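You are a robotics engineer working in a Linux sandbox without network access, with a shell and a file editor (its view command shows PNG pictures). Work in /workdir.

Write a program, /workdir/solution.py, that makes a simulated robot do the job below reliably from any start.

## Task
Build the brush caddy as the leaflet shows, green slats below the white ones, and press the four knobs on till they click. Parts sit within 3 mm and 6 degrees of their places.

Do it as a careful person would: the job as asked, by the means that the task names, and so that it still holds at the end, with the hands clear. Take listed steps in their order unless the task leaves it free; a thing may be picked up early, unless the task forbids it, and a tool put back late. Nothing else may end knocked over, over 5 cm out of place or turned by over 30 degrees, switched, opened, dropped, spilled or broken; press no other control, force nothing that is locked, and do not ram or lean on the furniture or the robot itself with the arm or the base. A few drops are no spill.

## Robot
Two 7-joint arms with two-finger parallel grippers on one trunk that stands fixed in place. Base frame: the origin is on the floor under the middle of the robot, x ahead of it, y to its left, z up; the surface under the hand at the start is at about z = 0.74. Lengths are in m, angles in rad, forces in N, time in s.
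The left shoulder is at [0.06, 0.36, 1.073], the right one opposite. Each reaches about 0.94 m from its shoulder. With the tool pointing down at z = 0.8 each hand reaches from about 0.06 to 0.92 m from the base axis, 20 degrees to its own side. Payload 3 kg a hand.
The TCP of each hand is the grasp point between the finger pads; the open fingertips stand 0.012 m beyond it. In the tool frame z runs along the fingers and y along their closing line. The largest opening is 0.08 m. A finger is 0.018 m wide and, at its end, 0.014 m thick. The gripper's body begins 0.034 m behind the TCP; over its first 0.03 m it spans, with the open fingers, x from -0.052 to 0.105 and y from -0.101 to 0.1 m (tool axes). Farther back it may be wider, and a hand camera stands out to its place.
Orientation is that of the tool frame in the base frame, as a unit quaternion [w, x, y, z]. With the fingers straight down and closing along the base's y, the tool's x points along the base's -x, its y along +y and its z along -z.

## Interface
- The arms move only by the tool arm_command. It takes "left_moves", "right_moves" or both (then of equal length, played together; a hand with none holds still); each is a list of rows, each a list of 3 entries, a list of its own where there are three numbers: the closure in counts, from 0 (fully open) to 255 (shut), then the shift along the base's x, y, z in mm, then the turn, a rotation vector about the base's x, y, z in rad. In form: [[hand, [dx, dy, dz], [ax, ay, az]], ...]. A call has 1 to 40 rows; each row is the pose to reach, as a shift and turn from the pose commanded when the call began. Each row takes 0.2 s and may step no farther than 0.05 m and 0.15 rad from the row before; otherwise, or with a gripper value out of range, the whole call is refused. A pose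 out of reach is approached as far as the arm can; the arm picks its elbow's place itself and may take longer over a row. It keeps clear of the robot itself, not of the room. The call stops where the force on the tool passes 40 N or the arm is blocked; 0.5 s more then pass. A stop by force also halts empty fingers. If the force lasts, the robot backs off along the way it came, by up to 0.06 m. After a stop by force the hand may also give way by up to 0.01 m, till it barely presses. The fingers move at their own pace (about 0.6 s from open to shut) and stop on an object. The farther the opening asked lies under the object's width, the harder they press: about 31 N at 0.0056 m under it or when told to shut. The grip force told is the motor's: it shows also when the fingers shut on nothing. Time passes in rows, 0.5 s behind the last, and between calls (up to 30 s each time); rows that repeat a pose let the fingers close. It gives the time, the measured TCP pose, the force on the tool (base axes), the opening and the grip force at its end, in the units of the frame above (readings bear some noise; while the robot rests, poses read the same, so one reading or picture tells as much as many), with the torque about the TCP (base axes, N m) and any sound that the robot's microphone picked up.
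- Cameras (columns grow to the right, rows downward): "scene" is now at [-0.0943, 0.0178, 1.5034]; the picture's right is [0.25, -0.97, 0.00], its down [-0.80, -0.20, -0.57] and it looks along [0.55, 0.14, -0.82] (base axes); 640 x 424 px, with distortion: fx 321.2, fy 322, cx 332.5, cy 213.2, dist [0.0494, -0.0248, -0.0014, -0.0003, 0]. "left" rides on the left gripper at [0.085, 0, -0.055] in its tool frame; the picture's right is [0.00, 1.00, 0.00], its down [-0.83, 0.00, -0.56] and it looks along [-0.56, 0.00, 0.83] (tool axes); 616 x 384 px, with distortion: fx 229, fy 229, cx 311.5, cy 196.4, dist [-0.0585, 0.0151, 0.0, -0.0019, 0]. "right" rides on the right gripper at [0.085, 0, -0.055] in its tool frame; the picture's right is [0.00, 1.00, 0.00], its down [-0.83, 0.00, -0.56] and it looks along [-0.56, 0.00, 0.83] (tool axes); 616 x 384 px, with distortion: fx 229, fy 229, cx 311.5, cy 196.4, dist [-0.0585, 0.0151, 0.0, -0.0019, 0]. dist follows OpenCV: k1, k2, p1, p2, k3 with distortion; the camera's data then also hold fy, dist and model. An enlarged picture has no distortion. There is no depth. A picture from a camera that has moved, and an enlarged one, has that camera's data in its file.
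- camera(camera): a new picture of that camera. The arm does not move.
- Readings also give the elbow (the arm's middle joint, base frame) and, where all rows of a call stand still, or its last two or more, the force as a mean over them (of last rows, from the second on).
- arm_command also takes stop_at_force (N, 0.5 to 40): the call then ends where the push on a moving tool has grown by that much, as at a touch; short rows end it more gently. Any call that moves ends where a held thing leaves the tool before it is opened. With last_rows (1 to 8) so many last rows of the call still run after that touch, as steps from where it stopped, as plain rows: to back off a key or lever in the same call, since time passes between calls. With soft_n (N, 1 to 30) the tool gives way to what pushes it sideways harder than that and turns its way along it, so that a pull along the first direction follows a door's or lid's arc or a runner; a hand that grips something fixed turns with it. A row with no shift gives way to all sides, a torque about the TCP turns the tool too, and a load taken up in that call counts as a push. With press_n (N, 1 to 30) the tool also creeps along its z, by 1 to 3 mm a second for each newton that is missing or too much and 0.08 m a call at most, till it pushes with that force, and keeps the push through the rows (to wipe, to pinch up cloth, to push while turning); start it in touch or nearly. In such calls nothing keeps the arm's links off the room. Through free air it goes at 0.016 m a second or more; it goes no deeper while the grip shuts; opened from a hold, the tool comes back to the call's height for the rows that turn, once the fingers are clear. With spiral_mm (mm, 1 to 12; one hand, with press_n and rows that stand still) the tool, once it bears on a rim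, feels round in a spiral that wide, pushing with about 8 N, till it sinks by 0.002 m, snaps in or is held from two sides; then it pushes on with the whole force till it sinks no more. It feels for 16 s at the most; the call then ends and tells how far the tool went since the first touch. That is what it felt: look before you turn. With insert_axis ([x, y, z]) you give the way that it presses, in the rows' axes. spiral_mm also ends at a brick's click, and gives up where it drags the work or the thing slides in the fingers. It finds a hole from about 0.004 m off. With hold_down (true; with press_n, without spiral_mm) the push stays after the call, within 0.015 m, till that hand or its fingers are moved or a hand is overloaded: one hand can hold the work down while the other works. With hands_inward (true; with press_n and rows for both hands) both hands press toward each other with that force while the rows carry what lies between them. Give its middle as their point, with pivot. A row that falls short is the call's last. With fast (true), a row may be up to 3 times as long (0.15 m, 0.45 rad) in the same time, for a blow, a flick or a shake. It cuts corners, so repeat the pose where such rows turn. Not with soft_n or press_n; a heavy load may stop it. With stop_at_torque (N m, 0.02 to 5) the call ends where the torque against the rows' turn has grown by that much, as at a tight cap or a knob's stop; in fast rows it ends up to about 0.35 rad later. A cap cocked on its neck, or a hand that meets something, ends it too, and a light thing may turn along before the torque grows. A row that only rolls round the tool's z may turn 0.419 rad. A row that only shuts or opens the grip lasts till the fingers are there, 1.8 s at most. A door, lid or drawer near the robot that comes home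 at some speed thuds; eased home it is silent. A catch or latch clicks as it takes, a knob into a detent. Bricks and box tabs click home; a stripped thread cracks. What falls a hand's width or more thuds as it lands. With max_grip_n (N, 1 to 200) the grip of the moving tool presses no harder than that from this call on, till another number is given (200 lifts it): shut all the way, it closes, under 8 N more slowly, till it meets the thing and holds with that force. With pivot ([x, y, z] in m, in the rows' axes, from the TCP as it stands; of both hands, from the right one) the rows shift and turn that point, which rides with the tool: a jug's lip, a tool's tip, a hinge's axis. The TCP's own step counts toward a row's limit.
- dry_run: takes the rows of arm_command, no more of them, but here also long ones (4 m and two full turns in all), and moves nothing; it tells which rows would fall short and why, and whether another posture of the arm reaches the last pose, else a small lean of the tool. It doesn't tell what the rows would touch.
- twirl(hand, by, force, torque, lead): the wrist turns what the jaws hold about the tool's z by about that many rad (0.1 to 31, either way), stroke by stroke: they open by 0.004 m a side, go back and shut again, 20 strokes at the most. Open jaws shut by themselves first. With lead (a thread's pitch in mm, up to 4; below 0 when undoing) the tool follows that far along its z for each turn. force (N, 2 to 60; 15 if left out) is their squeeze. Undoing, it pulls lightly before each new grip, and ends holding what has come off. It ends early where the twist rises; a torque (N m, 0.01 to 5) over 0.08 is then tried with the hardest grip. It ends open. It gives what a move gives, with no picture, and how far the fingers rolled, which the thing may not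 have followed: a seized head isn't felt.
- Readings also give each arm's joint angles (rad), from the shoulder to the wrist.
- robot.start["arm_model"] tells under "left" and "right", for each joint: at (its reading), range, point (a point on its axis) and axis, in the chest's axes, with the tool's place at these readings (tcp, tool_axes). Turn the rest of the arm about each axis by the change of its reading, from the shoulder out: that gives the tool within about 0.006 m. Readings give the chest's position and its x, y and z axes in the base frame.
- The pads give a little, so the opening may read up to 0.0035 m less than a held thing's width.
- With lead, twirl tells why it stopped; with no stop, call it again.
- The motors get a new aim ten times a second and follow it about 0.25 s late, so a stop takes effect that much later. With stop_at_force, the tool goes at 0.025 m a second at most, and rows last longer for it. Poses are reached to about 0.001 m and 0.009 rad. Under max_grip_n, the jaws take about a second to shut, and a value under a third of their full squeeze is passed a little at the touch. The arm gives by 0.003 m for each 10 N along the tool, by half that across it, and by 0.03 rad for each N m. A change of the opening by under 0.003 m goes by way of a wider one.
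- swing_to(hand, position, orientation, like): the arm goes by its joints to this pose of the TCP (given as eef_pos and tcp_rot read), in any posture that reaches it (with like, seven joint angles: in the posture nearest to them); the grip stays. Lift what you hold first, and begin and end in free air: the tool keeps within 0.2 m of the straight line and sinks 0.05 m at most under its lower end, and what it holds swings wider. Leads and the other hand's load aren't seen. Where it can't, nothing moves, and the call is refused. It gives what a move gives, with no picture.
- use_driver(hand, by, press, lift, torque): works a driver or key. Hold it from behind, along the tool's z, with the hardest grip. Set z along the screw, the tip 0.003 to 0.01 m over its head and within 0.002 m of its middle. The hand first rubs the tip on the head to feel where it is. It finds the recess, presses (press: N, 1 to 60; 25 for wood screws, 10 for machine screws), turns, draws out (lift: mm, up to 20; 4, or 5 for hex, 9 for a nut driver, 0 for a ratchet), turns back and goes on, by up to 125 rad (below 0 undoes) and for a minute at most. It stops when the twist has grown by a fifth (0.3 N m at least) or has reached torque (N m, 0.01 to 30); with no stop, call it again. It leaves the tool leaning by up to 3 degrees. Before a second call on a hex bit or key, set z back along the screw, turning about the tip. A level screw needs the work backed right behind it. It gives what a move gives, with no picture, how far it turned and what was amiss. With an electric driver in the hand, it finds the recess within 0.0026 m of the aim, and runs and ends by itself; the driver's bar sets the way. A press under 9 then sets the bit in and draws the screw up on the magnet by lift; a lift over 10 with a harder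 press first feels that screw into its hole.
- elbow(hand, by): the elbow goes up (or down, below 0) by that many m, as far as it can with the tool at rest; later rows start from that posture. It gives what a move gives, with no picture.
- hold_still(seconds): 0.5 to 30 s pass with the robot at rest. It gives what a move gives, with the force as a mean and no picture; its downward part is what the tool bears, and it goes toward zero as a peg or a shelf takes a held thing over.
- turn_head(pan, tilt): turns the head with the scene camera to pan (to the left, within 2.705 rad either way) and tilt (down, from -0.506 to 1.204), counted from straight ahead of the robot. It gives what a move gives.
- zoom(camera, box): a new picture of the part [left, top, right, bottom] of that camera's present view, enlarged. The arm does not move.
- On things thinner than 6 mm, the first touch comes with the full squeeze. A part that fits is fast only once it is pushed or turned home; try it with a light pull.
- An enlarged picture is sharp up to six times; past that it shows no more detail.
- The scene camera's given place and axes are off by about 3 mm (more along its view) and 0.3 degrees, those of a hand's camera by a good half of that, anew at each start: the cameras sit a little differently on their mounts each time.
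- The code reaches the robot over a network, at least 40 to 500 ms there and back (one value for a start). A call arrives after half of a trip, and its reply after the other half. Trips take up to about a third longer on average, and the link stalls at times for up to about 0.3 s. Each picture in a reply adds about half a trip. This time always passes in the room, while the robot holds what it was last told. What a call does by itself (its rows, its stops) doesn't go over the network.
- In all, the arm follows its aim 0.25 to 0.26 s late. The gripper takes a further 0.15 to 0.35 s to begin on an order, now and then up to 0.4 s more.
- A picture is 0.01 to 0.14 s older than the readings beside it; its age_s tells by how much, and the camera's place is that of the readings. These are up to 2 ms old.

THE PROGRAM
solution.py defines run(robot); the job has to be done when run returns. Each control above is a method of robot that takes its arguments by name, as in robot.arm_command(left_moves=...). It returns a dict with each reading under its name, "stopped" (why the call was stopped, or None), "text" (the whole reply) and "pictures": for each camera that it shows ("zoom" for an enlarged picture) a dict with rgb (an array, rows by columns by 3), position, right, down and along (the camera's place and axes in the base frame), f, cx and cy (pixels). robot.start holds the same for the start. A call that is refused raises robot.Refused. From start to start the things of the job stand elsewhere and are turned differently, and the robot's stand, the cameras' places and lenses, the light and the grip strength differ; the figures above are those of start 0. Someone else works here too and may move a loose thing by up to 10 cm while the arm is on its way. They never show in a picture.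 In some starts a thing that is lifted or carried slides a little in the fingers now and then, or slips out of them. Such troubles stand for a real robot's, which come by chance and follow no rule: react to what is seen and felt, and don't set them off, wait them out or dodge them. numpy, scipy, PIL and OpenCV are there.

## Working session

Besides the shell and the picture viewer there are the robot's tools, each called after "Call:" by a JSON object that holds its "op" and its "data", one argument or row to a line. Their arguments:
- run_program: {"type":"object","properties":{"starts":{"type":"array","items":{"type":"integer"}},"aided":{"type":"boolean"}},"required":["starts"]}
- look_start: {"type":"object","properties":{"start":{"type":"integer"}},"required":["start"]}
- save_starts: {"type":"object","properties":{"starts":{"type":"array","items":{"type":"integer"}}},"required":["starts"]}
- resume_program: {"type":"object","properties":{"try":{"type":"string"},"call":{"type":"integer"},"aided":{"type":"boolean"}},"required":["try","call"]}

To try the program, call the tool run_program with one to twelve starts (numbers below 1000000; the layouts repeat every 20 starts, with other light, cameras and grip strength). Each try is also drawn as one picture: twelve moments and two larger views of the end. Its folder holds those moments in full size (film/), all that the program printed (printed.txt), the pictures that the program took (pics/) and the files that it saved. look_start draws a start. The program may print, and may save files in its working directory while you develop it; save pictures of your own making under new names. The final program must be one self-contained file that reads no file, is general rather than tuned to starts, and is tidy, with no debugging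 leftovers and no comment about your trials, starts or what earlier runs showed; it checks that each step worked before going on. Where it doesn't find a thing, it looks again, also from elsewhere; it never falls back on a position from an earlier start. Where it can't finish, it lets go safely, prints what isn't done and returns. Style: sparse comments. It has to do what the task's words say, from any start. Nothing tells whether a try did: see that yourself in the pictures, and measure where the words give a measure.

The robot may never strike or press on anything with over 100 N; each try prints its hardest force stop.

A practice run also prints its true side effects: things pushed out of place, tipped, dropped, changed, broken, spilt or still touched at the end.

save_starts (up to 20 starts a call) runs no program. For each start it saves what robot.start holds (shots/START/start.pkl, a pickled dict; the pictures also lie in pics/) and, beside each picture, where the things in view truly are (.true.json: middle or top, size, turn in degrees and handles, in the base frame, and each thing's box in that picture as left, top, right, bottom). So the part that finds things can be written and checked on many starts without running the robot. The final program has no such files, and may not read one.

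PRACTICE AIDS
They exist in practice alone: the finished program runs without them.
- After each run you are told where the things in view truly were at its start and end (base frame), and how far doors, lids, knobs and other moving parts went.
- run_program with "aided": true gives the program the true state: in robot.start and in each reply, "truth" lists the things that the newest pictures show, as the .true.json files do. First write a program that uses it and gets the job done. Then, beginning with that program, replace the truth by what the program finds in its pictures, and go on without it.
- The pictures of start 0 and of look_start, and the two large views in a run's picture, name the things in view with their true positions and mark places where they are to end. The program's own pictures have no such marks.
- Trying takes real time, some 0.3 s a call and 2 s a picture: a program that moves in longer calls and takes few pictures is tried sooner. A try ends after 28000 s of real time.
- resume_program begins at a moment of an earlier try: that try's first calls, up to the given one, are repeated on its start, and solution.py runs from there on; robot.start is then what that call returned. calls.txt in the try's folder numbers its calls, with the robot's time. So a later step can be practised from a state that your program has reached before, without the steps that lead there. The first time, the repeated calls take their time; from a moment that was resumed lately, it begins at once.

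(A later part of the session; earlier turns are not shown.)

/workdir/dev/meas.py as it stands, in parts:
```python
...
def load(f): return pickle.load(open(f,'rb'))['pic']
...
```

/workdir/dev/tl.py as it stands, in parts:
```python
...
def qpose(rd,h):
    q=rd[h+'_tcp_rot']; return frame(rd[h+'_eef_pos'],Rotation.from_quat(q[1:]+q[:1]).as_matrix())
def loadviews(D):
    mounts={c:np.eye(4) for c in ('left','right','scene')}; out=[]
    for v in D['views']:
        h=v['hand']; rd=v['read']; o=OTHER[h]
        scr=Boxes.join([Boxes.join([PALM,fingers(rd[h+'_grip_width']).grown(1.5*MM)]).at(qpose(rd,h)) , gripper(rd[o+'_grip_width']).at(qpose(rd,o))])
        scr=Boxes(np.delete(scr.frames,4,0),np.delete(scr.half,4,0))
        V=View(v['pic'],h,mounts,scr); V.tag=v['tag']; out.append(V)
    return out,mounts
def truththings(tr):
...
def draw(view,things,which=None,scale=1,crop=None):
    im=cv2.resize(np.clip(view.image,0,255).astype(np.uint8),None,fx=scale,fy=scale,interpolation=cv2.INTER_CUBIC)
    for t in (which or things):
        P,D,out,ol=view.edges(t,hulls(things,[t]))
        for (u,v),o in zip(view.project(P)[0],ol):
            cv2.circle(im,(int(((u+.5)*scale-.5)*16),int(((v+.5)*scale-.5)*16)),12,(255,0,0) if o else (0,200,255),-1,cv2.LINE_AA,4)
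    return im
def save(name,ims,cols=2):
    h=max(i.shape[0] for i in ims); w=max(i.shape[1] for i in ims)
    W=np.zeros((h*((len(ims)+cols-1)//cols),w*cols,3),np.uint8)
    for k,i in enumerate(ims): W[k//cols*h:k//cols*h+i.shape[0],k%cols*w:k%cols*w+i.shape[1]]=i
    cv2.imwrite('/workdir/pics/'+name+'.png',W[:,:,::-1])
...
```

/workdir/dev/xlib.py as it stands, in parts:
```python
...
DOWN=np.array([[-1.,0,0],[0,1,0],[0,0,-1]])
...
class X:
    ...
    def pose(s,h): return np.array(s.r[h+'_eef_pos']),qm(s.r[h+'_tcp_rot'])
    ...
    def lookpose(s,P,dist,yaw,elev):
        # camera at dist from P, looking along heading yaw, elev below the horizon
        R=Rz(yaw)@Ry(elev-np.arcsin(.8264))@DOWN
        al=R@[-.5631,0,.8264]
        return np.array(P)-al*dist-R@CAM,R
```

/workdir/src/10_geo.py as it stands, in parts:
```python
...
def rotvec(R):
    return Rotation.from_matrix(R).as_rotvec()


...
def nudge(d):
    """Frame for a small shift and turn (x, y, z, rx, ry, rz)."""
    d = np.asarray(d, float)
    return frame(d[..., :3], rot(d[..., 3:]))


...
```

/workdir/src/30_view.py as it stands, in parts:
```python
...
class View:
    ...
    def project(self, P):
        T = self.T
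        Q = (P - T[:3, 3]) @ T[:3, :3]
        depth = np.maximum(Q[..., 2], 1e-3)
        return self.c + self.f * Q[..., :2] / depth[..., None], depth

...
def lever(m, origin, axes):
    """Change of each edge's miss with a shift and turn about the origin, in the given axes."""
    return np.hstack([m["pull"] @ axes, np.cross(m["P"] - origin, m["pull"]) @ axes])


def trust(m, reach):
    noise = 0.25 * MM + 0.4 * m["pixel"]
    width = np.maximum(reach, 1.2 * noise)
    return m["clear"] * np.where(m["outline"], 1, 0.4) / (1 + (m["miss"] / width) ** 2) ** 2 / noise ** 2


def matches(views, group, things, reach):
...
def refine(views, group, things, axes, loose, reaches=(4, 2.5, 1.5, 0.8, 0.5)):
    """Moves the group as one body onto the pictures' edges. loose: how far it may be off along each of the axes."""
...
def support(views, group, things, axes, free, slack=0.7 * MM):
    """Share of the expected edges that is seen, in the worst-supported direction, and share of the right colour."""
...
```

```bash
cd /workdir && cat > dev/t2.py <<'E'
exec(open('/workdir/dev/tl.py').read())
ims=[]
for s in (20,21,22,23):
    D=pickle.load(open(f'runs/007_start{s}/data.pkl','rb')); views,mounts=loadviews(D); th=truththings(D['truth'])
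    fl=[t for t in th if t.shape is FLOOR][0]; T0=fl.T.copy()
    cv=[v for v in views if v.tag=='calib']; t0=time.time()
    print(s, D['views'][8]['pic'].keys(), [round(v['pic'].get('age_s',-1),2) for v in D['views'][8:]])
    # PnP per view: camera pose relative to truth floor
    for v in cv:
        mounts[v.camera]=np.eye(4)
        fl.T=T0.copy()
        refine([v],[fl],th,np.eye(3),np.array([.01,.01,.01,.05,.05,.05]),(5,4,3,2,1,.5,.5))
        M=inv(v.told)@T0@inv(fl.T)@v.told
        print('  ',v.camera,np.r_[M[:3,3]*1000,rotvec(M[:3,:3])*1000], 'floor',(fl.T[:3,3]-T0[:3,3])*1000, np.array(support([v],[fl],th,np.eye(3),FLAT)))
        if s==21: ims.append(draw(v,th,[fl]))
save('a',ims,3)
E
python3 dev/t2.py
```

```text
20 dict_keys(['position', 'right', 'down', 'along', 'f', 'cx', 'cy', 'age_s', 'rgb']) [0.03, 0.02, 0.05, 0.03, 0.05, 0.05, 0.05, 0.04]
   left [-0.58  1.86 -3.96  0.29  5.5  -1.85] floor [-0.18 -1.98 -4.09] [0.96 1.  ]
   left [ 0.92  2.13 -3.36  3.33  3.37 -0.9 ] floor [-0.23 -2.41 -3.34] [0.87 0.99]
   left [ 1.07  0.05 -3.64 -0.7   0.76 -2.12] floor [-1.48 -0.15 -3.59] [0.86 1.  ]
   left [-0.46 -0.38 -3.99 -2.03  1.57 -1.75] floor [ 0.01  0.11 -4.  ] [0.94 1.  ]
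   right [-0.56  1.45  1.51  7.05 -2.44 -0.27] floor [1.64 0.5  1.58] [0.98 1.  ]
   right [-1.17  4.47 -1.46 15.5   1.68 -1.52] floor [ 1.18  1.56 -0.83] [0.78 1.  ]
   right [-0.38  0.54  2.01  1.29 -0.93  0.62] floor [-0.46 -0.8   1.91] [0.91 1.  ]
   right [ 0.13  1.07  1.55  2.67 -3.86 -0.48] floor [ 0.13 -1.27  1.54] [0.94 1.  ]
21 dict_keys(['position', 'right', 'down', 'along', 'f', 'cx', 'cy', 'age_s', 'rgb']) [0.04, 0.04, 0.04, 0.04, 0.04, 0.04, 0.05, 0.04]
   left [ 1.12  2.06 -4.05  2.96  4.4  -1.77] floor [ 1.25 -2.47 -4.12] [0.95 0.92]
   left [ 1.05  1.8  -4.37  4.68  4.35 -2.68] floor [ 0.53 -3.49 -3.72] [0.81 1.  ]
   left [ 0.12  0.9  -5.13  3.56  1.95 -1.43] floor [-1.37 -1.32 -4.89] [0.96 1.  ]
   left [-1.13  1.   -4.78  0.3   3.62 -1.25] floor [ 0.45  0.22 -4.83] [0.93 1.  ]
   right [-0.86 -1.06 -5.64  4.92  3.43 -0.28] floor [ 2.32 -2.46 -5.37] [0.95 0.9 ]
   right [ 0.81 -0.67 -5.01  5.51  3.03  1.54] floor [ 5.28  1.35 -2.66] [0.88 1.  ]
   right [ 0.6   0.62 -5.81  5.9   3.26  0.19] floor [ 0.65  3.41 -5.26] [0.97 1.  ]
   right [-0.41  0.1  -5.59  3.48  2.51 -0.17] floor [-1.62  0.62 -5.47] [0.89 1.  ]
22 dict_keys(['position', 'right', 'down', 'along', 'f', 'cx', 'cy', 'age_s', 'rgb']) [0.11, 0.11, 0.1, 0.13, 0.12, 0.12, 0.12, 0.1]
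   left [ 0.84  0.99 -0.34  3.85  3.49 -2.82] floor [ 1.66 -1.32 -0.33] [0.96 0.97]
   left [-0.3   1.23  0.53  2.23  5.8  -2.69] floor [-1.51 -1.02  0.15] [0.89 1.  ]
   left [ 0.34  1.14 -0.46  4.68  2.16 -2.46] floor [-1.25 -0.23 -0.34] [0.97 1.  ]
   left [ 0.26  0.34 -0.25  1.63  2.22 -2.18] floor [-0.36  1.03 -0.23] [0.92 1.  ]
   right [ 0.58  0.6   0.73  1.27  1.34 -5.06] floor [-0.83 -0.66  0.72] [0.96 0.95]
   right [-0.91  0.91  1.54  1.73  3.22 -3.56] floor [-0.81 -0.78  1.08] [0.92 0.92]
   right [-0.6  -0.11  0.41  0.95  2.43 -5.02] floor [0.11 0.4  0.51] [0.92 1.  ]
   right [ 0.1  -0.89  0.84  0.82  0.57 -5.06] floor [-1.08  0.4   0.94] [0.96 1.  ]
23 dict_keys(['position', 'right', 'down', 'along', 'f', 'cx', 'cy', 'age_s', 'rgb']) [0.02, 0.02, 0.02, 0.02, 0.03, 0.04, 0.02, 0.02]
   left [ 1.64  1.5  -0.52  1.33  0.56 -2.52] floor [ 0.42 -2.03 -0.62] [0.98 1.  ]
   left [ 0.86  3.36 -0.25  2.29  2.68 -2.7 ] floor [-2.58 -0.33 -1.7 ] [0.93 1.  ]
   left [ 2.01  2.92 -0.84  1.53  1.74 -1.39] floor [-1.75  2.84 -1.44] [0.96 1.  ]
   left [ 2.1   1.77 -0.72  0.68  2.43 -2.27] floor [ 1.21  3.08 -0.84] [0.93 1.  ]
   right [ 1.59 -0.61 -1.51  1.62  2.49 -2.47] floor [-0.61 -2.75 -1.41] [0.96 1.  ]
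   right [ 2.43  0.32 -1.1   3.04  3.74 -1.05] floor [ 3.2  -2.33 -0.49] [0.85 1.  ]
   right [ 2.07  0.78 -1.31  3.21  3.43 -1.59] floor [ 2.85  1.8  -1.19] [0.96 1.  ]
   right [ 0.73  0.77 -1.5   2.45  4.51 -1.63] floor [-0.04  2.36 -1.48] [0.93 1.  ]
```

View /workdir/pics/a.png

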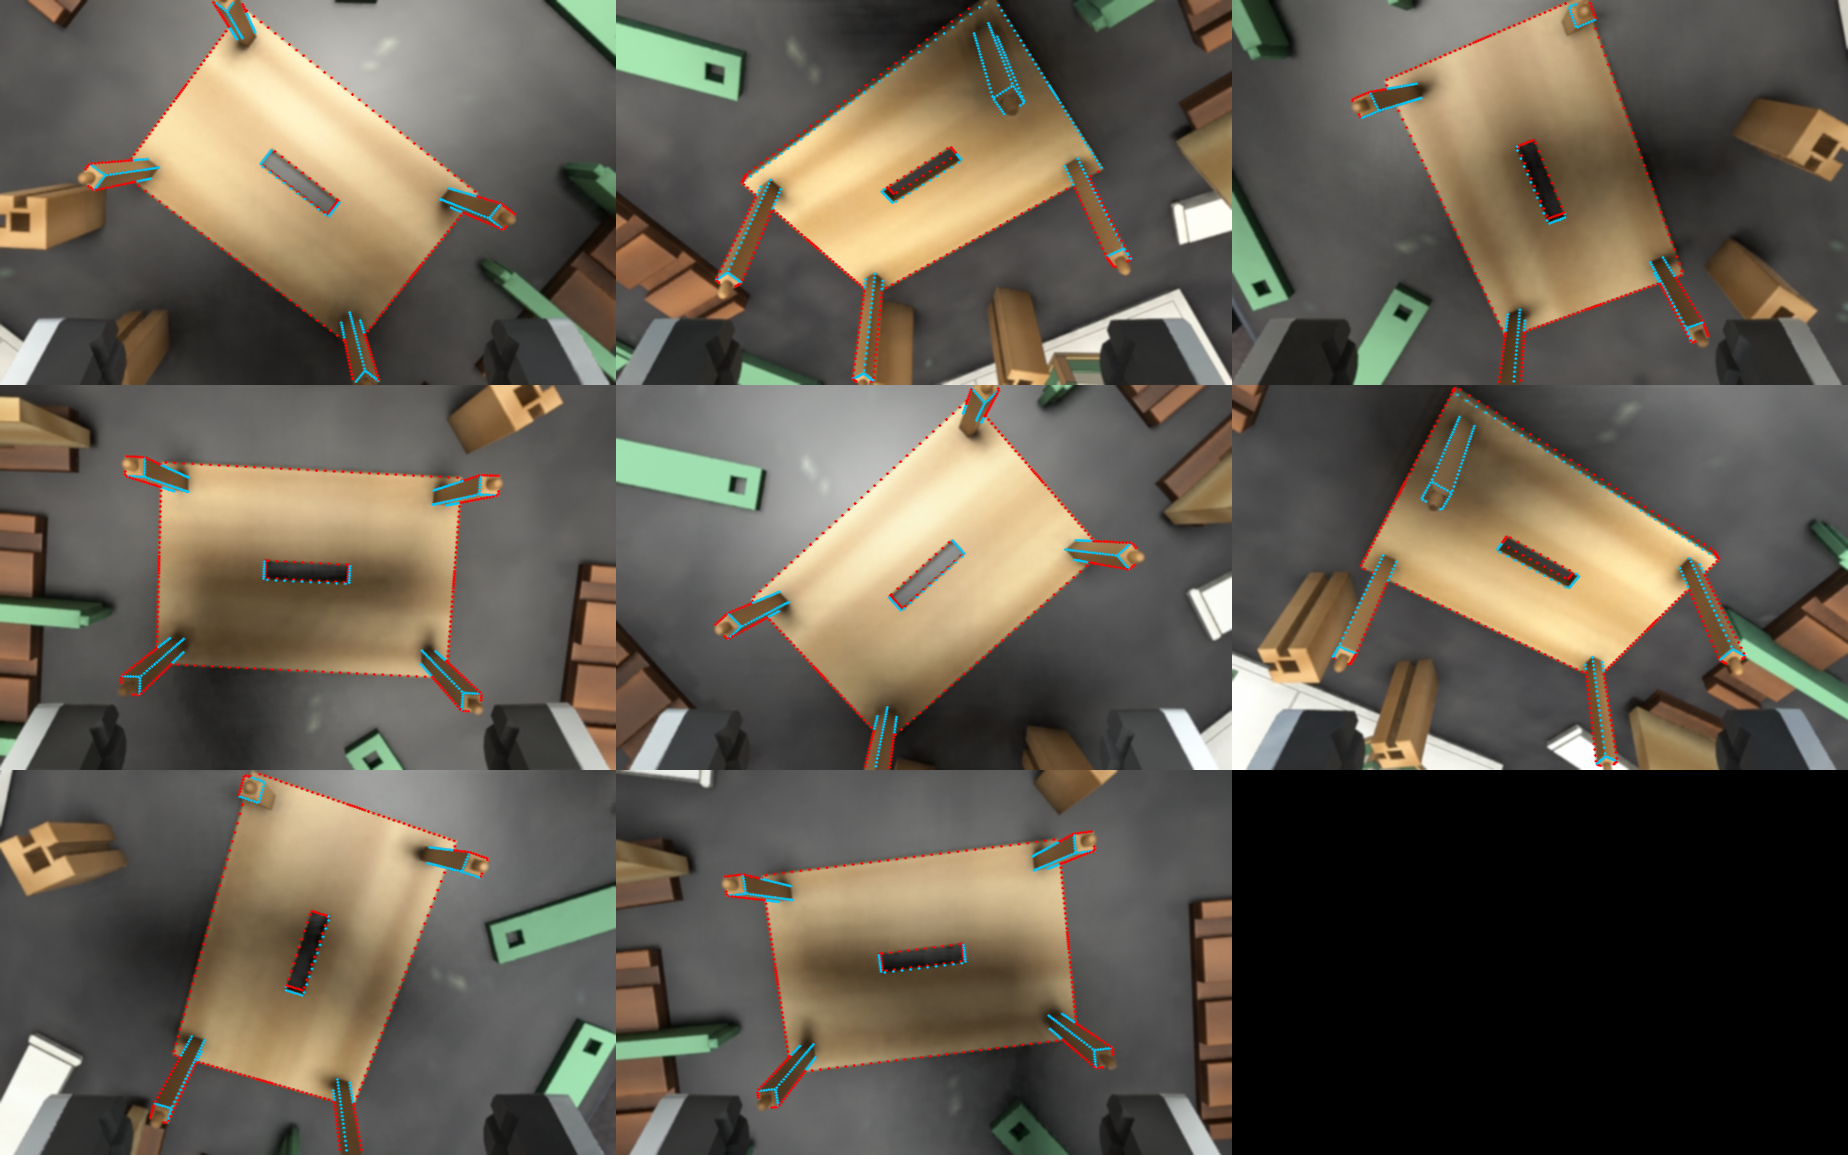

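```bash
cd /workdir && cat > dev/t3.py <<'E'
exec(open('/workdir/dev/tl.py').read())
def calib(views, floor, things, mounts, fs, zs):
    names = sorted({v.camera for v in views})
    loose = np.r_[0.02, 0.02, zs, 1e-5, 1e-5, 0.1, np.tile([0.002,0.002,0.005] + [0.004] * 3+[fs], len(names))]
    prior, total = np.diag(1 / loose ** 2), np.zeros(len(loose))
    for reach in np.array([5, 4, 3, 2, 1.5,1.2, 1,0.8, 0.6,0.5]) * MM:
        H, b = prior.copy(), -prior @ total; ms=[]
        for view, m in matches(views, [floor], things, reach):
            J = np.zeros((len(m["P"]), len(loose)))
            k = 6 + 7 * names.index(view.camera)
            J[:, :6] = lever(m, floor.T[:3, 3], floor.T[:3, :3])
            J[:, k:k + 6] = -lever(m, view.T[:3, 3], view.T[:3, :3])
            J[:,k+6]=-(m['pull']@view.T[:3,2])*view.project(m['P'])[1]
            w = trust(m, reach) / 4
            H += J.T * w @ J
            b += J.T @ (w * m["miss"]); ms.append(np.median(np.abs(m['miss'][m['outline']&(m['clear']>.15)]))*1000)
        step = np.linalg.solve(H, b)
        total += step
        floor.T = floor.T @ nudge(step[:6])
        for name, d in zip(names, step[6:].reshape(-1, 7)):
            mounts[name] = mounts[name] @ nudge(d[:6])
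            for v in views:
                if v.camera==name: v.f*=1+d[6]
    return total,np.array(ms)
for fs,zs in ((1e-6,1e-4),(1e-2,1e-4),(1e-6,1e-2)):
  print('fs',fs,zs)
  for s in (20,21,22,23):
    D=pickle.load(open(f'runs/007_start{s}/data.pkl','rb')); views,mounts=loadviews(D); th=truththings(D['truth'])
    fl=[t for t in th if t.shape is FLOOR][0]; T0=fl.T.copy()
    cv=[v for v in views if v.tag=='calib']; t0=time.time()
    tot,ms=calib(cv,fl,th,mounts,fs,zs)
    print(s,tot[:3]*1000,tot[6:13]*1000,tot[13:]*1000)
    o=[]
    for v in cv:
        T=fl.T.copy(); refine([v],[fl],th,np.eye(3),np.array([.005,.005,0,0,0,.05]),(1,.5)); d=fl.T[:3,3]-T[:3,3]; fl.T=T
        o.append(np.linalg.norm(d)*1000)
    print('   ',np.array(o),ms)
E
python3 dev/t3.py; cat runs/007_start21/printed.txt | tail -22
```

```text
fs 1e-06 0.0001
20 [ 0.07 -0.42  0.07] [-0.09  0.72 -3.63 -0.38  4.08  0.7  -0.  ] [-0.08  0.76  1.76  3.05 -2.13  3.66  0.  ]
    [0.74 0.68 0.23 0.93 1.05 0.55 0.23 0.35] [0.47 0.2  0.19 0.55 0.61 0.28 0.14 0.27]
21 [0.83 0.56 0.07] [ 0.33  0.9  -4.27  0.98  3.95 -0.54  0.  ] [ 0.44  0.08 -5.54  6.48  1.59  1.98  0.  ]
    [0.48 0.78 0.39 0.74 0.97 0.32 0.49 0.38] [0.3  0.4  0.25 0.37 0.56 0.26 0.39 0.28]
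22 [-0.2   0.56 -0.03] [0.05 1.07 0.09 2.69 3.04 1.56 0.  ] [ 0.5  -0.14  0.84  0.65  0.09 -1.19 -0.  ]
    [1.52 0.09 0.57 0.17 0.19 0.33 0.27 0.25] [0.57 0.13 0.35 0.15 0.19 0.15 0.2  0.24]
23 [-0.13  0.29 -0.09] [ 1.45  0.19 -0.43 -4.77  3.21  0.77 -0.  ] [ 1.48 -0.36 -1.14  0.65  4.46  0.04 -0.  ]
    [0.99 1.05 0.26 0.47 0.51 0.66 0.29 0.94] [0.44 0.34 0.19 0.36 0.38 0.39 0.22 0.31]
fs 0.01 0.0001
20 [ 0.06 -0.43  0.06] [-0.07  0.71 -1.89 -0.31  4.1   0.59 -4.95] [-0.12  0.79  0.59  3.12 -2.01  3.57  3.76]
    [0.74 0.62 0.23 0.91 1.07 0.53 0.24 0.36] [0.46 0.2  0.2  0.53 0.61 0.25 0.14 0.27]
21 [0.82 0.56 0.07] [ 0.29  0.87 -5.39  0.87  4.08 -0.42  3.55] [ 0.49  0.02 -6.11  6.29  1.46  2.09  1.89]
    [0.48 0.79 0.38 0.75 0.95 0.31 0.49 0.37] [0.3  0.39 0.24 0.37 0.57 0.26 0.37 0.29]
22 [-0.2   0.56 -0.04] [ 0.05  1.08 -0.36  2.72  3.05  1.58  1.46] [ 0.5  -0.14  1.09  0.66  0.09 -1.15 -0.75]
    [1.53 0.09 0.57 0.16 0.19 0.33 0.27 0.25] [0.56 0.13 0.35 0.15 0.19 0.15 0.2  0.24]
23 [-0.13  0.3  -0.09] [  1.22   0.28   3.59  -4.4    3.83   0.52 -11.95] [ 1.53 -0.36  1.54  0.76  4.32  0.34 -7.91]
    [0.95 0.94 0.27 0.52 0.49 0.64 0.22 0.92] [0.45 0.37 0.18 0.38 0.37 0.47 0.19 0.39]
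fs 1e-06 0.01
20 [-0.16 -0.45  1.72] [-0.12  1.29 -5.58  0.11  3.53  1.47 -0.  ] [-0.09  0.89  0.31  1.95 -1.68  4.19 -0.  ]
    [0.2  1.16 0.14 0.79 1.58 0.25 0.29 0.19] [0.17 0.43 0.19 0.53 0.6  0.19 0.16 0.19]
21 [0.81 0.51 1.13] [ 0.33  0.89 -5.37  0.47  3.6  -0.13 -0.  ] [ 0.61 -0.23 -6.31  4.7   1.13  2.28  0.  ]
    [0.39 1.23 0.28 0.66 0.91 0.07 0.51 0.27] [0.27 0.57 0.21 0.38 0.59 0.19 0.37 0.24]
22 [-0.18  0.29 -1.23] [0.29 0.59 1.27 2.65 2.88 1.87 0.  ] [ 0.58 -0.45  2.04  0.82 -0.45 -0.33  0.  ]
    [0.89 0.05 0.47 0.27 0.71 0.26 0.16 0.27] [0.51 0.12 0.27 0.2  0.43 0.14 0.14 0.22]
23 [-0.33  0.3  -2.6 ] [ 1.51  1.44  1.74  0.87  2.49 -0.83 -0.  ] [ 1.8  -0.53  1.56  1.29  3.33 -0.96 -0.  ]
    [0.48 0.15 0.42 0.29 0.41 1.35 0.19 1.13] [0.43 0.11 0.28 0.22 0.31 0.61 0.2  0.44]
left 1.0 [-0.2 -0.1 -0.8] [0. 0. 0.] [0.143, -0.003, 0.061, 1.922, 0.0, 1.223, 0.204] None
right 1.0 [ 0.1  0.4 -0.6] [0. 0. 0.] [0.0, -0.169, 0.063, 2.11, 0.012, 1.201, 0.059] None
left 3.1 [-0.8 -2.4  0.3] [ 0.004 -0.002 -0.001] [-0.009, -0.339, -0.112, 2.34, -0.08, 1.518, -0.089] None
right 3.1 [-1.7 -1.9 -1.2] [ 0.002  0.    -0.002] [0.183, -0.199, 0.267, 2.206, 0.215, 1.48, 0.38] None
left 5.4 [-3.  -2.6 -5. ] [ 0.004  0.    -0.003] [-0.009, 0.487, -0.098, 1.316, 0.002, 1.724, -0.106] None
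right 5.4 [-2.3 -0.8  1.2] [ 0.002  0.    -0.002] [0.176, 0.641, 0.202, 1.068, 0.014, 1.805, 0.365] None
left 8.0 [-1.5 -1.  -1.2] [-0.002  0.     0.   ] [0.276, 0.641, 0.047, 1.061, 0.094, 1.805, 0.323] None
right 8.0 [-2.9  2.5 -2.6] [ 0.002 -0.002 -0.   ] [-0.131, 0.487, 0.065, 1.306, -0.054, 1.731, -0.065] None
left 10.5 [1.9 0.2 0.5] [-0.002  0.    -0.002] [0.342, -0.182, 0.119, 2.192, 0.188, 1.48, 0.405] None
right 10.5 [-1.6 -0.3 -0.4] [ 0.002 -0.002 -0.   ] [-0.169, -0.337, 0.028, 2.344, -0.042, 1.515, -0.134] None
left 12.7 [-0.9  3.6  0.2] [ 0.004  0.    -0.005] [0.267, 0.492, 0.052, 1.536, 0.403, 1.415, 0.887] None
right 12.7 [-1.9 -0.6 -1.4] [ 0.    -0.002  0.002] [-0.321, -0.909, -0.201, 2.618, -0.159, 1.422, -0.422] None
left 15.7 [-0.2  0.2 -0.2] [0.002 0.002 0.002] [0.297, 0.047, 0.14, 2.248, -0.009, 0.836, -0.168] None
left 18.6 [-0.9 -0.1 -0.4] [ 0.002  0.004 -0.   ] [0.326, 0.342, 0.209, 1.78, -0.445, 1.133, -1.182] None
left 21.4 [ 0.6  0.  -0. ] [ 0.001  0.001 -0.002] [0.223, 0.143, 0.274, 2.183, -0.707, 0.482, -1.99] None
left 24.7 [-2.6 -3.3 -2.6] [-0.003 -0.003  0.003] [-0.058, -0.682, -0.157, 2.498, -0.098, 1.319, -1.724] None
right 29.5 [-2.7 -1.9 -0.4] [-0.002 -0.002 -0.   ] [0.23, 0.754, 0.429, 1.203, 0.199, 1.393, 1.223] None
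left 29.5 [ 0.4 -1.1 -0.4] [ 0.004 -0.004 -0.002] [-0.578, -0.888, -0.005, 2.62, -0.003, 1.405, -0.581] None
right 33.2 [ 0.1 -0.9  0.6] [0.002 0.001 0.001] [0.115, 0.316, 0.588, 1.941, -0.215, 0.934, 0.195] None
right 36.1 [ 0.2  1.3 -1.4] [-0.     0.003  0.001] [0.318, 0.724, 0.583, 1.269, -0.677, 1.449, -0.958] None
right 38.9 [-0.7  0.1  0.4] [-0.005  0.003  0.003] [0.091, 0.499, 0.745, 1.778, -0.993, 0.857, -1.71] None
```

```bash
cd /workdir && cat > dev/t4.py <<'E'
exec(open('/workdir/dev/tl.py').read())
np.set_printoptions(precision=5,suppress=True,linewidth=200)
D=pickle.load(open(f'runs/007_start22/data.pkl','rb'))
for v in D['views'][8:11]:
    print({k:x for k,x in v['pic'].items() if k!='rgb'}); print(v['keys'])
views,mounts=loadviews(D)
for v,V in zip(D['views'],views):
    M=inv(qpose(v['read'],v['hand'])@CAMERA)@V.told
    print(v['hand'],np.round(M[:3,3]*1000,2),np.round(rotvec(M[:3,:3])*1000,2),V.f,V.c)
E
python3 dev/t4.py
```

```text
{'position': array([0.6035, 0.0281, 1.0971]), 'right': array([-0.6446,  0.7645,  0.0008]), 'down': array([0.7616, 0.6421, 0.0875]), 'along': array([ 0.0665,  0.0571, -0.9962]), 'f': 485.7, 'cx': 307.7, 'cy': 188.9, 'age_s': 0.109}
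['stopped', 'text', '2.12 times; it has an f, cx and cy of its own', 'truth', 'pictures']
{'position': array([0.4682, 0.1549, 1.0401]), 'right': array([ 0.578 ,  0.816 , -0.0021]), 'down': array([ 0.6695, -0.4727,  0.573 ]), 'along': array([ 0.4666, -0.3326, -0.8195]), 'f': 485.7, 'cx': 307.7, 'cy': 188.9, 'age_s': 0.112}
['stopped', 'text', '2.12 times; it has an f, cx and cy of its own', 'truth', 'pictures']
{'position': array([0.6519, 0.1257, 1.0875]), 'right': array([ 0.9385, -0.3452, -0.0048]), 'down': array([-0.3326, -0.9078,  0.2555]), 'along': array([-0.0925, -0.2382, -0.9668]), 'f': 485.7, 'cx': 307.7, 'cy': 188.9, 'age_s': 0.104}
['stopped', 'text', '2.12 times; it has an f, cx and cy of its own', 'truth', 'pictures']
left [0.15 0.02 0.77] [0.91 0.03 0.88] 216.1 [308.7 196.6]
right [ 0.58 -0.41 -0.55] [ 1.42 -1.14  2.09] 216.1 [308.7 196.6]
left [ 0.15 -0.14  1.05] [0.72 0.42 0.51] 216.1 [308.7 196.6]
right [ 0.18 -0.07 -0.68] [ 1.22 -0.82  1.97] 216.1 [308.7 196.6]
left [0.19 0.12 0.79] [ 0.81 -1.33  0.89] 216.1 [308.7 196.6]
right [ 0.36 -0.48 -0.63] [ 0.1  -1.01 -0.01] 216.1 [308.7 196.6]
left [0.15 0.11 0.38] [ 0.19 -0.51 -0.75] 216.1 [308.7 196.6]
right [ 0.46 -0.07 -0.68] [ 2.25 -1.25  0.31] 216.1 [308.7 196.6]
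left [-0.34  0.11  0.26] [ 1.38 -1.96 -1.07] 485.7 [307.7 188.9]
left [ 0.49 -0.36  0.81] [ 1.2  -0.36  0.47] 485.7 [307.7 188.9]
left [ 0.27 -0.29  0.33] [ 1.45 -0.72 -0.22] 485.7 [307.7 188.9]
left [ 0.09 -0.77  0.82] [-1.1   1.05  1.57] 485.7 [307.7 188.9]
right [ 0.02 -0.51 -0.15] [ 0.86 -1.68  0.65] 485.7 [307.7 188.9]
right [ 0.65 -0.11 -0.66] [ 1.77 -2.19  1.91] 485.7 [307.7 188.9]
right [ 0.01  0.26 -0.36] [2.04 0.8  2.18] 485.7 [307.7 188.9]
right [-0.17  0.21 -0.19] [-0.13  0.9   1.89] 485.7 [307.7 188.9]
```

```bash
cd /workdir && cat > dev/e8.py <<'E'
def run(robot):
    x=X(robot); d=np.radians
    truth={}
    def note(r):
        for t in r.get('truth',[]): truth[(t['name'],tuple(t['centre']))]=t
    note(robot.start)
    cmd={h:x.pose(h) for h in ('left','right')}
    def go(**tg):
        n=1;dd={}
        for h,(p,R) in tg.items():
            dp=np.array(p)-cmd[h][0]; w=Rot.from_matrix(R@cmd[h][1].T).as_rotvec(); dd[h]=(dp,w)
            n=max(n,int(np.ceil(np.linalg.norm(dp)/.045)),int(np.ceil(np.linalg.norm(w)/.14)))
            cmd[h]=(np.array(p,float),R)
        x.r=robot.arm_command(**{h+'_moves':[[0,list(map(float,dp*1000*min(i,n)/n)),list(map(float,w*min(i,n)/n))] for i in range(1,n+1)] for h,(dp,w) in dd.items()})
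    views=[]
    def snap(h,box,tag):
        r=robot.zoom(camera=h,box=box); note(r)
        views.append(dict(tag=tag,hand=h,pic=r['pictures']['zoom'],read={k:v for k,v in x.r.items() if k not in('pictures','truth')},keys=list(r.keys())))
    go(**{h:([*cmd[h][0][:2],1.13],DOWN) for h in cmd})
    F=np.array([t['centre'] for t in truth.values() if t['name']=='caddy floor'][0]); F[2]=0.77
    park={'left':([0.3,0.52,1.15],DOWN),'right':([0.3,-0.52,1.15],DOWN)}
    for h,o,s in (('right','left',-1),):
        for k,(yaw,el,dist) in enumerate(((40*s,85,.33),(-35*s,55,.33),(-110*s,75,.33),(-175*s,85,.33),(-90*s,60,.3),(0,60,.3),(0,80,.42))):
            tg={h:x.lookpose(F,dist,d(yaw),d(el))}
            if k==0:
                tg[o]=park[o]
            go(**tg); snap(h,[170,110,452,286],'c0')
            x.r=robot.hold_still(seconds=0.5); snap(h,[170,110,452,286],'c1')
            x.r=robot.hold_still(seconds=2); snap(h,[170,110,452,286],'c2')
    pickle.dump(dict(views=views,truth=list(truth.values()),start=robot.start),open('data.pkl','wb'))
E
cat dev/xlib.py dev/e8.py > solution.py
```

```text
(no output)
```

Call:
{"op": "run_program", "data": {
  "starts": [21,22,23],
  "aided": true
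}}

```text
start 21: the program ran to its end; ended at 48 s after 43 calls; force stops 0; side effects: none; picture: runs/011_start21/film.png
truly, at the start (base frame, m): caddy floor middle [0.625, 0.077, 0.799], turned -88.0 degrees; grooved post middle [0.741, -0.036, 0.782], turned -144.0 degrees; grooved post middle [0.405, -0.376, 0.782], turned 61.0 degrees; grooved post middle [0.786, 0.06, 0.782], turned -138.0 degrees; grooved post middle [0.445, -0.231, 0.782], turned 168.0 degrees; long slat middle [0.491, 0.3, 0.765], turned -90.0 degrees; long slat middle [0.583, 0.3, 0.765], turned -90.0 degrees; long slat middle [0.796, 0.293, 0.746], turned -101.0 degrees; long slat middle [0.418, 0.309, 0.746], turned -125.0 degrees; short slat middle [0.626, -0.321, 0.746], turned -85.0 degrees; short slat middle [0.746, -0.192, 0.746], turned -161.0 degrees; short slat middle [0.417, -0.119, 0.746], turned -166.0 degrees; short slat middle [0.507, -0.239, 0.761], turned 91.0 degrees; handle board middle [0.7, 0.32, 0.821], turned -87.0 degrees; top rail middle [0.397, 0.129, 0.746], turned -1.0 degrees; top rail middle [0.443, -0.021, 0.746], turned 128.0 degrees
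truly, at the end (base frame, m): caddy floor middle [0.625, 0.077, 0.799], turned -88.0 degrees; grooved post middle [0.741, -0.036, 0.782], turned -144.0 degrees; grooved post middle [0.405, -0.376, 0.782], turned 61.0 degrees; grooved post middle [0.786, 0.06, 0.782], turned -138.0 degrees; grooved post middle [0.445, -0.231, 0.782], turned 168.0 degrees; long slat middle [0.491, 0.3, 0.765], turned -90.0 degrees; long slat middle [0.583, 0.3, 0.765], turned -90.0 degrees; long slat middle [0.796, 0.293, 0.746], turned -101.0 degrees; long slat middle [0.418, 0.309, 0.746], turned -125.0 degrees; short slat middle [0.626, -0.321, 0.746], turned -85.0 degrees; short slat middle [0.746, -0.192, 0.746], turned -161.0 degrees; short slat middle [0.417, -0.119, 0.746], turned -166.0 degrees; short slat middle [0.507, -0.239, 0.761], turned 91.0 degrees; handle board middle [0.7, 0.32, 0.821], turned -87.0 degrees; top rail middle [0.397, 0.129, 0.746], turned -1.0 degrees; top rail middle [0.443, -0.021, 0.746], turned 128.0 degrees

start 22: the program ran to its end; ended at 52 s after 43 calls; force stops 0; side effects: none; picture: runs/011_start22/film.png
truly, at the start (base frame, m): caddy floor middle [0.622, 0.046, 0.799], turned 87.0 degrees; grooved post middle [0.404, -0.406, 0.782], turned 109.0 degrees; grooved post middle [0.466, -0.162, 0.782], turned -15.0 degrees; grooved post middle [0.793, 0.063, 0.782], turned -95.0 degrees; grooved post middle [0.517, -0.409, 0.782], turned 119.0 degrees; long slat middle [0.788, 0.208, 0.746], turned 92.0 degrees; long slat middle [0.546, 0.279, 0.765], turned -85.0 degrees; long slat middle [0.591, 0.283, 0.765], turned -85.0 degrees; long slat middle [0.429, 0.418, 0.746], turned 35.0 degrees; short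 slat middle [0.436, -0.291, 0.746], turned 118.0 degrees; short slat middle [0.757, -0.087, 0.746], turned -68.0 degrees; short slat middle [0.645, -0.36, 0.746], turned 120.0 degrees; short slat middle [0.573, -0.184, 0.765], turned -108.0 degrees; handle board middle [0.699, 0.333, 0.821], turned -88.0 degrees; top rail middle [0.411, 0.14, 0.746], turned 12.0 degrees; top rail middle [0.385, -0.065, 0.746], turned 0.0 degrees
truly, at the end (base frame, m): caddy floor middle [0.622, 0.046, 0.799], turned 87.0 degrees; grooved post middle [0.404, -0.406, 0.782], turned 109.0 degrees; grooved post middle [0.466, -0.162, 0.782], turned -15.0 degrees; grooved post middle [0.793, 0.063, 0.782], turned -95.0 degrees; grooved post middle [0.517, -0.409, 0.782], turned 119.0 degrees; long slat middle [0.788, 0.208, 0.746], turned 92.0 degrees; long slat middle [0.546, 0.279, 0.765], turned -85.0 degrees; long slat middle [0.591, 0.283, 0.765], turned -85.0 degrees; long slat middle [0.429, 0.418, 0.746], turned 35.0 degrees; short slat middle [0.436, -0.291, 0.746], turned 118.0 degrees; short slat middle [0.757, -0.087, 0.746], turned -68.0 degrees; short slat middle [0.645, -0.36, 0.746], turned 120.0 degrees; short slat middle [0.573, -0.184, 0.765], turned -108.0 degrees; handle board middle [0.699, 0.333, 0.821], turned -88.0 degrees; top rail middle [0.411, 0.14, 0.746], turned 12.0 degrees; top rail middle [0.385, -0.065, 0.746], turned 0.0 degrees

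start 23: the program ran to its end; ended at 47 s after 43 calls; force stops 0; side effects: none; picture: runs/011_start23/film.png
truly, at the start (base frame, m): caddy floor middle [0.462, 0.116, 0.799], turned -88.0 degrees; grooved post middle [0.587, 0.022, 0.782], turned -65.0 degrees; grooved post middle [0.544, -0.236, 0.782], turned -162.0 degrees; grooved post middle [0.295, -0.29, 0.782], turned -93.0 degrees; grooved post middle [0.471, -0.222, 0.782], turned 117.0 degrees; long slat middle [0.385, 0.39, 0.765], turned -87.0 degrees; long slat middle [0.477, 0.395, 0.765], turned -87.0 degrees; long slat middle [0.657, 0.167, 0.746], turned 127.0 degrees; long slat middle [0.431, 0.392, 0.765], turned -87.0 degrees; short slat middle [0.397, -0.216, 0.746], turned 107.0 degrees; short slat middle [0.325, -0.062, 0.746], turned 92.0 degrees; short slat middle [0.66, 0.002, 0.746], turned 104.0 degrees; short slat middle [0.658, -0.137, 0.746], turned -105.0 degrees; handle board middle [0.612, 0.359, 0.821], turned -118.0 degrees; top rail middle [0.327, 0.356, 0.746], turned 5.0 degrees; top rail middle [0.322, 0.157, 0.746], turned 180.0 degrees
truly, at the end (base frame, m): caddy floor middle [0.462, 0.116, 0.799], turned -88.0 degrees; grooved post middle [0.587, 0.022, 0.782], turned -65.0 degrees; grooved post middle [0.544, -0.236, 0.782], turned -162.0 degrees; grooved post middle [0.295, -0.29, 0.782], turned -93.0 degrees; grooved post middle [0.471, -0.222, 0.782], turned 117.0 degrees; long slat middle [0.385, 0.39, 0.765], turned -87.0 degrees; long slat middle [0.477, 0.395, 0.765], turned -87.0 degrees; long slat middle [0.657, 0.167, 0.746], turned 127.0 degrees; long slat middle [0.431, 0.392, 0.765], turned -87.0 degrees; short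 slat middle [0.397, -0.216, 0.746], turned 107.0 degrees; short slat middle [0.325, -0.062, 0.746], turned 92.0 degrees; short slat middle [0.66, 0.002, 0.746], turned 104.0 degrees; short slat middle [0.658, -0.137, 0.746], turned -105.0 degrees; handle board middle [0.612, 0.359, 0.821], turned -118.0 degrees; top rail middle [0.327, 0.356, 0.746], turned 5.0 degrees; top rail middle [0.322, 0.157, 0.746], turned 180.0 degrees
```

```bash
cd /workdir && cat > dev/t5.py <<'E'
exec(open('/workdir/dev/tl.py').read())
src=open('dev/t3.py').read(); exec(src[src.index('def calib'):src.index('for fs,zs')])
for s in (21,22,23):
    D=pickle.load(open(f'runs/011_start{s}/data.pkl','rb')); views,mounts=loadviews(D); th=truththings(D['truth'])
    fl=[t for t in th if t.shape is FLOOR][0]; T0=fl.T.copy()
    tot,ms=calib([v for v in views if v.tag=='c2'],fl,th,mounts,1e-6,1e-4)
    print(s,tot*1000,ms)
    for k,(v,dv) in enumerate(zip(views,D['views'])):
        T=fl.T.copy(); refine([v],[fl],th,np.eye(3),np.array([.005,.005,0,0,0,.05]),(2,1,.5)); d=fl.T[:3,3]-T[:3,3]; a=rotvec(fl.T[:3,:3]@T[:3,:3].T)[2]; fl.T=T
        ref=views[k//3*3+2].told
        M=inv(qpose(dv['read'],'right')@CAMERA)@v.told
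        print('  ',v.tag,d[:2]*1000,round(a*1000,1),'told-final',(v.told[:3,3]-ref[:3,3])*1000,rotvec(ref[:3,:3].T@v.told[:3,:3])*1000,'read',M[:3,3]*1000,rotvec(M[:3,:3])*1000)
E
python3 dev/t5.py
```

```text
21 [ 0.27  0.91 -0.01  0.   -0.   -1.24 -0.21 -0.38 -5.07  4.51  2.96  1.26 -0.  ] [0.17 0.28 0.25 0.18 0.12 0.15 0.1 ]
   c0 [0.09 0.15] -0.3 told-final [-0.2  0.8  0.2] [-0.03 -0.73 -0.74] read [ 0.09  0.12 -0.49] [-1.08  2.16  3.06]
   c1 [0.1  0.23] -0.3 told-final [0. 0. 0.] [0.   0.05 0.  ] read [ 0.55 -0.07 -0.25] [-0.19  1.39  0.53]
   c2 [0.08 0.23] -0.3 told-final [0. 0. 0.] [0. 0. 0.] read [ 0.55 -0.07 -0.25] [-0.19  1.34  0.53]
   c0 [ 0.37 -0.  ] 1.4 told-final [-0.1 -0.3  0.1] [-1.21  0.66 -2.4 ] read [ 0.1   1.04 -0.63] [ 0.04 -3.15  0.69]
   c1 [ 0.48 -0.05] 2.0 told-final [0. 0. 0.] [0. 0. 0.] read [-0.11  0.81 -0.29] [-1.26 -1.66  2.26]
   c2 [ 0.45 -0.05] 2.0 told-final [0. 0. 0.] [0. 0. 0.] read [-0.11  0.81 -0.29] [-1.26 -1.66  2.26]
   c0 [-0.03  0.14] -0.5 told-final [0.3 0.3 0.1] [ 0.19  1.61 -2.  ] read [-0.42  0.12 -0.11] [ 0.31 -2.96  1.32]
   c1 [-0.04  0.13] -0.3 told-final [0. 0. 0.] [ 0.02 -0.05  0.  ] read [-0.39  0.16 -0.27] [ 1.18 -1.97  1.46]
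   c2 [-0.07  0.14] -0.3 told-final [0. 0. 0.] [0. 0. 0.] read [-0.42  0.28 -0.35] [ 1.17 -1.93  1.46]
   c0 [-0.16  0.  ] -0.6 told-final [-0.1  0.2  0.1] [ 0.61  0.17 -2.21] read [-0.71  0.05 -0.21] [2.03 0.4  3.35]
   c1 [-0.05 -0.02] -0.1 told-final [ 0.   0.  -0.1] [-0.1   0.05  0.  ] read [-0.48 -0.46 -0.45] [ 1.27 -0.25  1.13]
   c2 [-0.04 -0.02] -0.1 told-final [0. 0. 0.] [0. 0. 0.] read [-0.48 -0.45 -0.55] [ 1.37 -0.31  1.12]
   c0 [ 0.05 -0.05] 0.5 told-final [-0.3 -0.2  1.1] [-1.62 -1.6   2.81] read [-0.22  0.28 -0.44] [ 0.21 -1.34 -0.43]
   c1 [-0.01 -0.06] 0.2 told-final [0. 0. 0.] [0. 0. 0.] read [-0.33  0.49 -0.19] [ 0.41 -1.54  2.3 ]
   c2 [-0.01 -0.08] 0.2 told-final [0. 0. 0.] [0. 0. 0.] read [-0.33  0.49 -0.19] [ 0.41 -1.54  2.3 ]
   c0 [-0.33  0.28] 1.2 told-final [0.1 0.1 0. ] [-0.61 -1.47  2.43] read [ 0.25  0.11 -0.05] [-0.99  0.45 -1.34]
   c1 [-0.16 -0.05] 0.2 told-final [0. 0. 0.] [ 0.05 -0.04 -0.03] read [0.35 0.29 0.05] [-0.34 -1.32  1.29]
   c2 [-0.16 -0.04] 0.2 told-final [0. 0. 0.] [0. 0. 0.] read [0.35 0.24 0.14] [-0.39 -1.28  1.31]
   c0 [ 0.02 -0.22] -0.9 told-final [ 0.1  0.1 -0.1] [-0.92 -0.02  0.15] read [-0.44  0.76 -0.67] [1.2  1.17 2.28]
   c1 [-0.03 -0.01] -0.2 told-final [0. 0. 0.] [0. 0. 0.] read [ 0.6   0.73 -0.36] [ 0.15 -0.65  1.36]
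   c2 [-0.02 -0.01] -0.1 told-final [0. 0. 0.] [0. 0. 0.] read [ 0.6   0.73 -0.36] [ 0.15 -0.65  1.36]
22 [-0.12  0.79 -0.13  0.    0.   -3.49 -0.06 -0.07  1.26  0.79  1.66 -1.2  -0.  ] [0.16 0.13 0.19 0.17 0.16 0.16 0.12]
   c0 [-0.23  0.62] -0.1 told-final [-1.1  2.  -0.2] [-3.04 -4.01 -1.75] read [-0.16 -1.23 -0.72] [ 4.66  2.57 -1.83]
   c1 [0.24 0.  ] -0.1 told-final [ 0.   0.  -0.1] [-0.   -0.05 -0.  ] read [-0.12 -0.46 -0.44] [ 1.25  0.1  -0.36]
   c2 [0.25 0.01] -0.0 told-final [0. 0. 0.] [0. 0. 0.] read [-0.12 -0.45 -0.54] [ 1.25  0.15 -0.36]
   c0 [ 0.13 -0.14] -0.0 told-final [ 0.1 -0.1 -0.3] [-0.45  0.56 -1.4 ] read [ 0.57 -0.5  -0.  ] [ 0.68 -1.    0.75]
   c1 [-0.07 -0.25] 1.0 told-final [0. 0. 0.] [0. 0. 0.] read [ 0.32 -0.09 -0.4 ] [3.03 0.35 0.43]
   c2 [-0.06 -0.24] 1.0 told-final [0. 0. 0.] [0. 0. 0.] read [ 0.42  0.02 -0.51] [ 3.63 -1.22 -0.65]
   c0 [0.14 0.17] -1.3 told-final [0.2 0.2 0. ] [ 0.22  1.19 -1.12] read [ 0.61  0.33 -0.17] [ 2.35 -1.28  2.08]
   c1 [-0.12  0.13] -0.6 told-final [0. 0. 0.] [ 0.02 -0.06  0.05] read [ 0.31  0.27 -0.16] [1.77 1.85 0.39]
   c2 [-0.12  0.12] -0.5 told-final [0. 0. 0.] [0. 0. 0.] read [ 0.31  0.27 -0.16] [1.76 1.91 0.35]
   c0 [-0.06  0.26] -1.0 told-final [0.  0.1 0. ] [ 0.49  0.71 -1.73] read [ 0.    0.24 -0.19] [-0.55 -1.52  1.63]
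   c1 [-0.08  0.11] 0.0 told-final [0. 0. 0.] [0. 0. 0.] read [-0.31  0.43 -0.27] [1.02 0.91 0.24]
   c2 [-0.09  0.12] 0.0 told-final [0. 0. 0.] [0. 0. 0.] read [-0.31  0.43 -0.27] [1.02 0.91 0.24]
   c0 [-0.03 -0.15] 0.7 told-final [-0.1 -0.1  0. ] [-0.14 -0.16  1.25] read [ 0.3   0.05 -0.47] [3.74 1.4  0.64]
   c1 [ 0.12 -0.23] 0.2 told-final [0. 0. 0.] [-0.09  0.02 -0.04] read [ 0.22  0.05 -0.43] [0.91 0.83 0.54]
   c2 [ 0.12 -0.24] 0.1 told-final [0. 0. 0.] [0. 0. 0.] read [ 0.22  0.05 -0.43] [0.99 0.81 0.59]
   c0 [-0.24  0.47] 1.0 told-final [-0.2  0.3 -0.1] [-0.09 -1.04  1.29] read [ 0.37 -0.29 -0.7 ] [ 1.19  1.66 -2.22]
   c1 [-0.18  0.13] 0.3 told-final [0. 0. 0.] [ 0.05 -0.    0.  ] read [ 0.42 -0.34 -0.61] [ 1.33 -1.12 -1.19]
   c2 [-0.19  0.11] 0.3 told-final [0. 0. 0.] [0. 0. 0.] read [ 0.52 -0.34 -0.61] [ 1.28 -1.12 -1.19]
   c0 [-0.13 -0.21] 0.3 told-final [ 0.1 -0.1  0.1] [-1.    0.53  0.35] read [-0.06 -0.14 -0.79] [ 2.36  1.08 -0.34]
   c1 [ 0.1  -0.07] 0.2 told-final [ 0.   0.  -0.1] [ 0.    0.01 -0.05] read [ 0.29 -0.16 -0.66] [ 0.98 -0.19  1.11]
   c2 [ 0.11 -0.06] 0.1 told-final [0. 0. 0.] [0. 0. 0.] read [ 0.29 -0.14 -0.76] [ 0.98 -0.2   1.16]
23 [ 0.42  0.51  0.02  0.    0.   -5.39  2.49 -0.14 -1.14  1.67  0.94  3.32 -0.  ] [0.16 0.21 0.14 0.2  0.09 0.12 0.18]
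   c0 [0.01 0.18] 0.2 told-final [ 0.1  0.  -0.1] [ 0.09 -0.04  0.14] read [-0.33  0.33 -0.6 ] [1.06 1.68 1.45]
   c1 [-0.03  0.14] 0.1 told-final [0. 0. 0.] [0. 0. 0.] read [-0.34  0.42 -0.67] [2.79 1.07 1.09]
   c2 [-0.03  0.14] 0.0 told-final [0. 0. 0.] [0. 0. 0.] read [-0.34  0.42 -0.67] [2.79 1.07 1.09]
   c0 [ 0.27 -0.15] 0.1 told-final [-0.2 -0.3 -0.1] [-1.14  0.95 -2.04] read [-0.63  0.16 -0.92] [0.48 0.36 0.54]
   c1 [ 0.19 -0.23] 0.5 told-final [0. 0. 0.] [ 0.08  0.03 -0.04] read [-0.79  0.04 -0.68] [-0.22  0.37  0.14]
   c2 [ 0.21 -0.23] 0.5 told-final [0. 0. 0.] [0. 0. 0.] read [-0.7   0.09 -0.64] [-0.3   0.34  0.18]
   c0 [-0.06 -0.16] 0.0 told-final [ 0.4  0.1 -0.1] [ 0.46  2.72 -2.05] read [ 0.02 -0.73 -0.58] [ 0.85 -1.41  0.76]
   c1 [0.08 0.06] 0.3 told-final [0. 0. 0.] [-0.01 -0.05 -0.01] read [-0.14 -0.46 -0.8 ] [ 1.61 -0.85 -0.54]
   c2 [0.07 0.06] 0.3 told-final [0. 0. 0.] [0. 0. 0.] read [-0.14 -0.46 -0.8 ] [ 1.63 -0.8  -0.53]
   c0 [-0.03 -0.08] -0.0 told-final [0.  0.1 0.1] [ 0.71  0.22 -2.41] read [ 0.67 -0.23 -0.42] [-0.57 -2.63  2.04]
   c1 [-0.07 -0.1 ] 0.2 told-final [ 0.   0.  -0.1] [0. 0. 0.] read [ 0.45 -0.11 -0.44] [1.28 0.26 1.4 ]
   c2 [-0.08 -0.1 ] 0.3 told-final [0. 0. 0.] [0. 0. 0.] read [ 0.45 -0.11 -0.44] [1.28 0.26 1.4 ]
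   c0 [-0.07  0.01] 0.0 told-final [-0.1 -0.1  0.1] [-0.84 -1.4   2.37] read [ 0.03 -0.05 -0.83] [ 0.78 -0.36 -0.2 ]
   c1 [-0.11 -0.06] -0.1 told-final [0. 0. 0.] [0.04 0.04 0.02] read [ 0.15 -0.19 -0.77] [ 0.27 -1.62 -0.9 ]
   c2 [-0.09 -0.07] -0.1 told-final [0. 0. 0.] [0. 0. 0.] read [ 0.15 -0.24 -0.68] [ 0.22 -1.67 -0.92]
   c0 [0.23 0.08] -0.9 told-final [ 0.3  0.3 -0.1] [-0.29 -2.18  2.27] read [-0.78  0.39 -0.03] [0.82 1.41 1.58]
   c1 [0.01 0.03] -1.1 told-final [0. 0. 0.] [-0.   -0.04 -0.03] read [-0.8  -0.01 -0.19] [-0.89  0.79 -0.08]
   c2 [0.02 0.03] -1.1 told-final [0. 0. 0.] [0. 0. 0.] read [-0.8  -0.01 -0.19] [-0.89  0.83 -0.06]
   c0 [-0.23 -0.13] 0.7 told-final [-0.2 -0.2  0.4] [-2.03  0.95  0.03] read [-0.51 -0.09 -0.69] [1.15 1.62 0.62]
   c1 [-0.11  0.18] 0.4 told-final [ 0.   0.  -0.1] [ 0.01 -0.06  0.1 ] read [-0.31  0.11 -0.44] [1.24 0.61 0.68]
   c2 [-0.12  0.2 ] 0.5 told-final [0. 0. 0.] [0. 0. 0.] read [-0.31  0.12 -0.54] [1.23 0.67 0.58]
```

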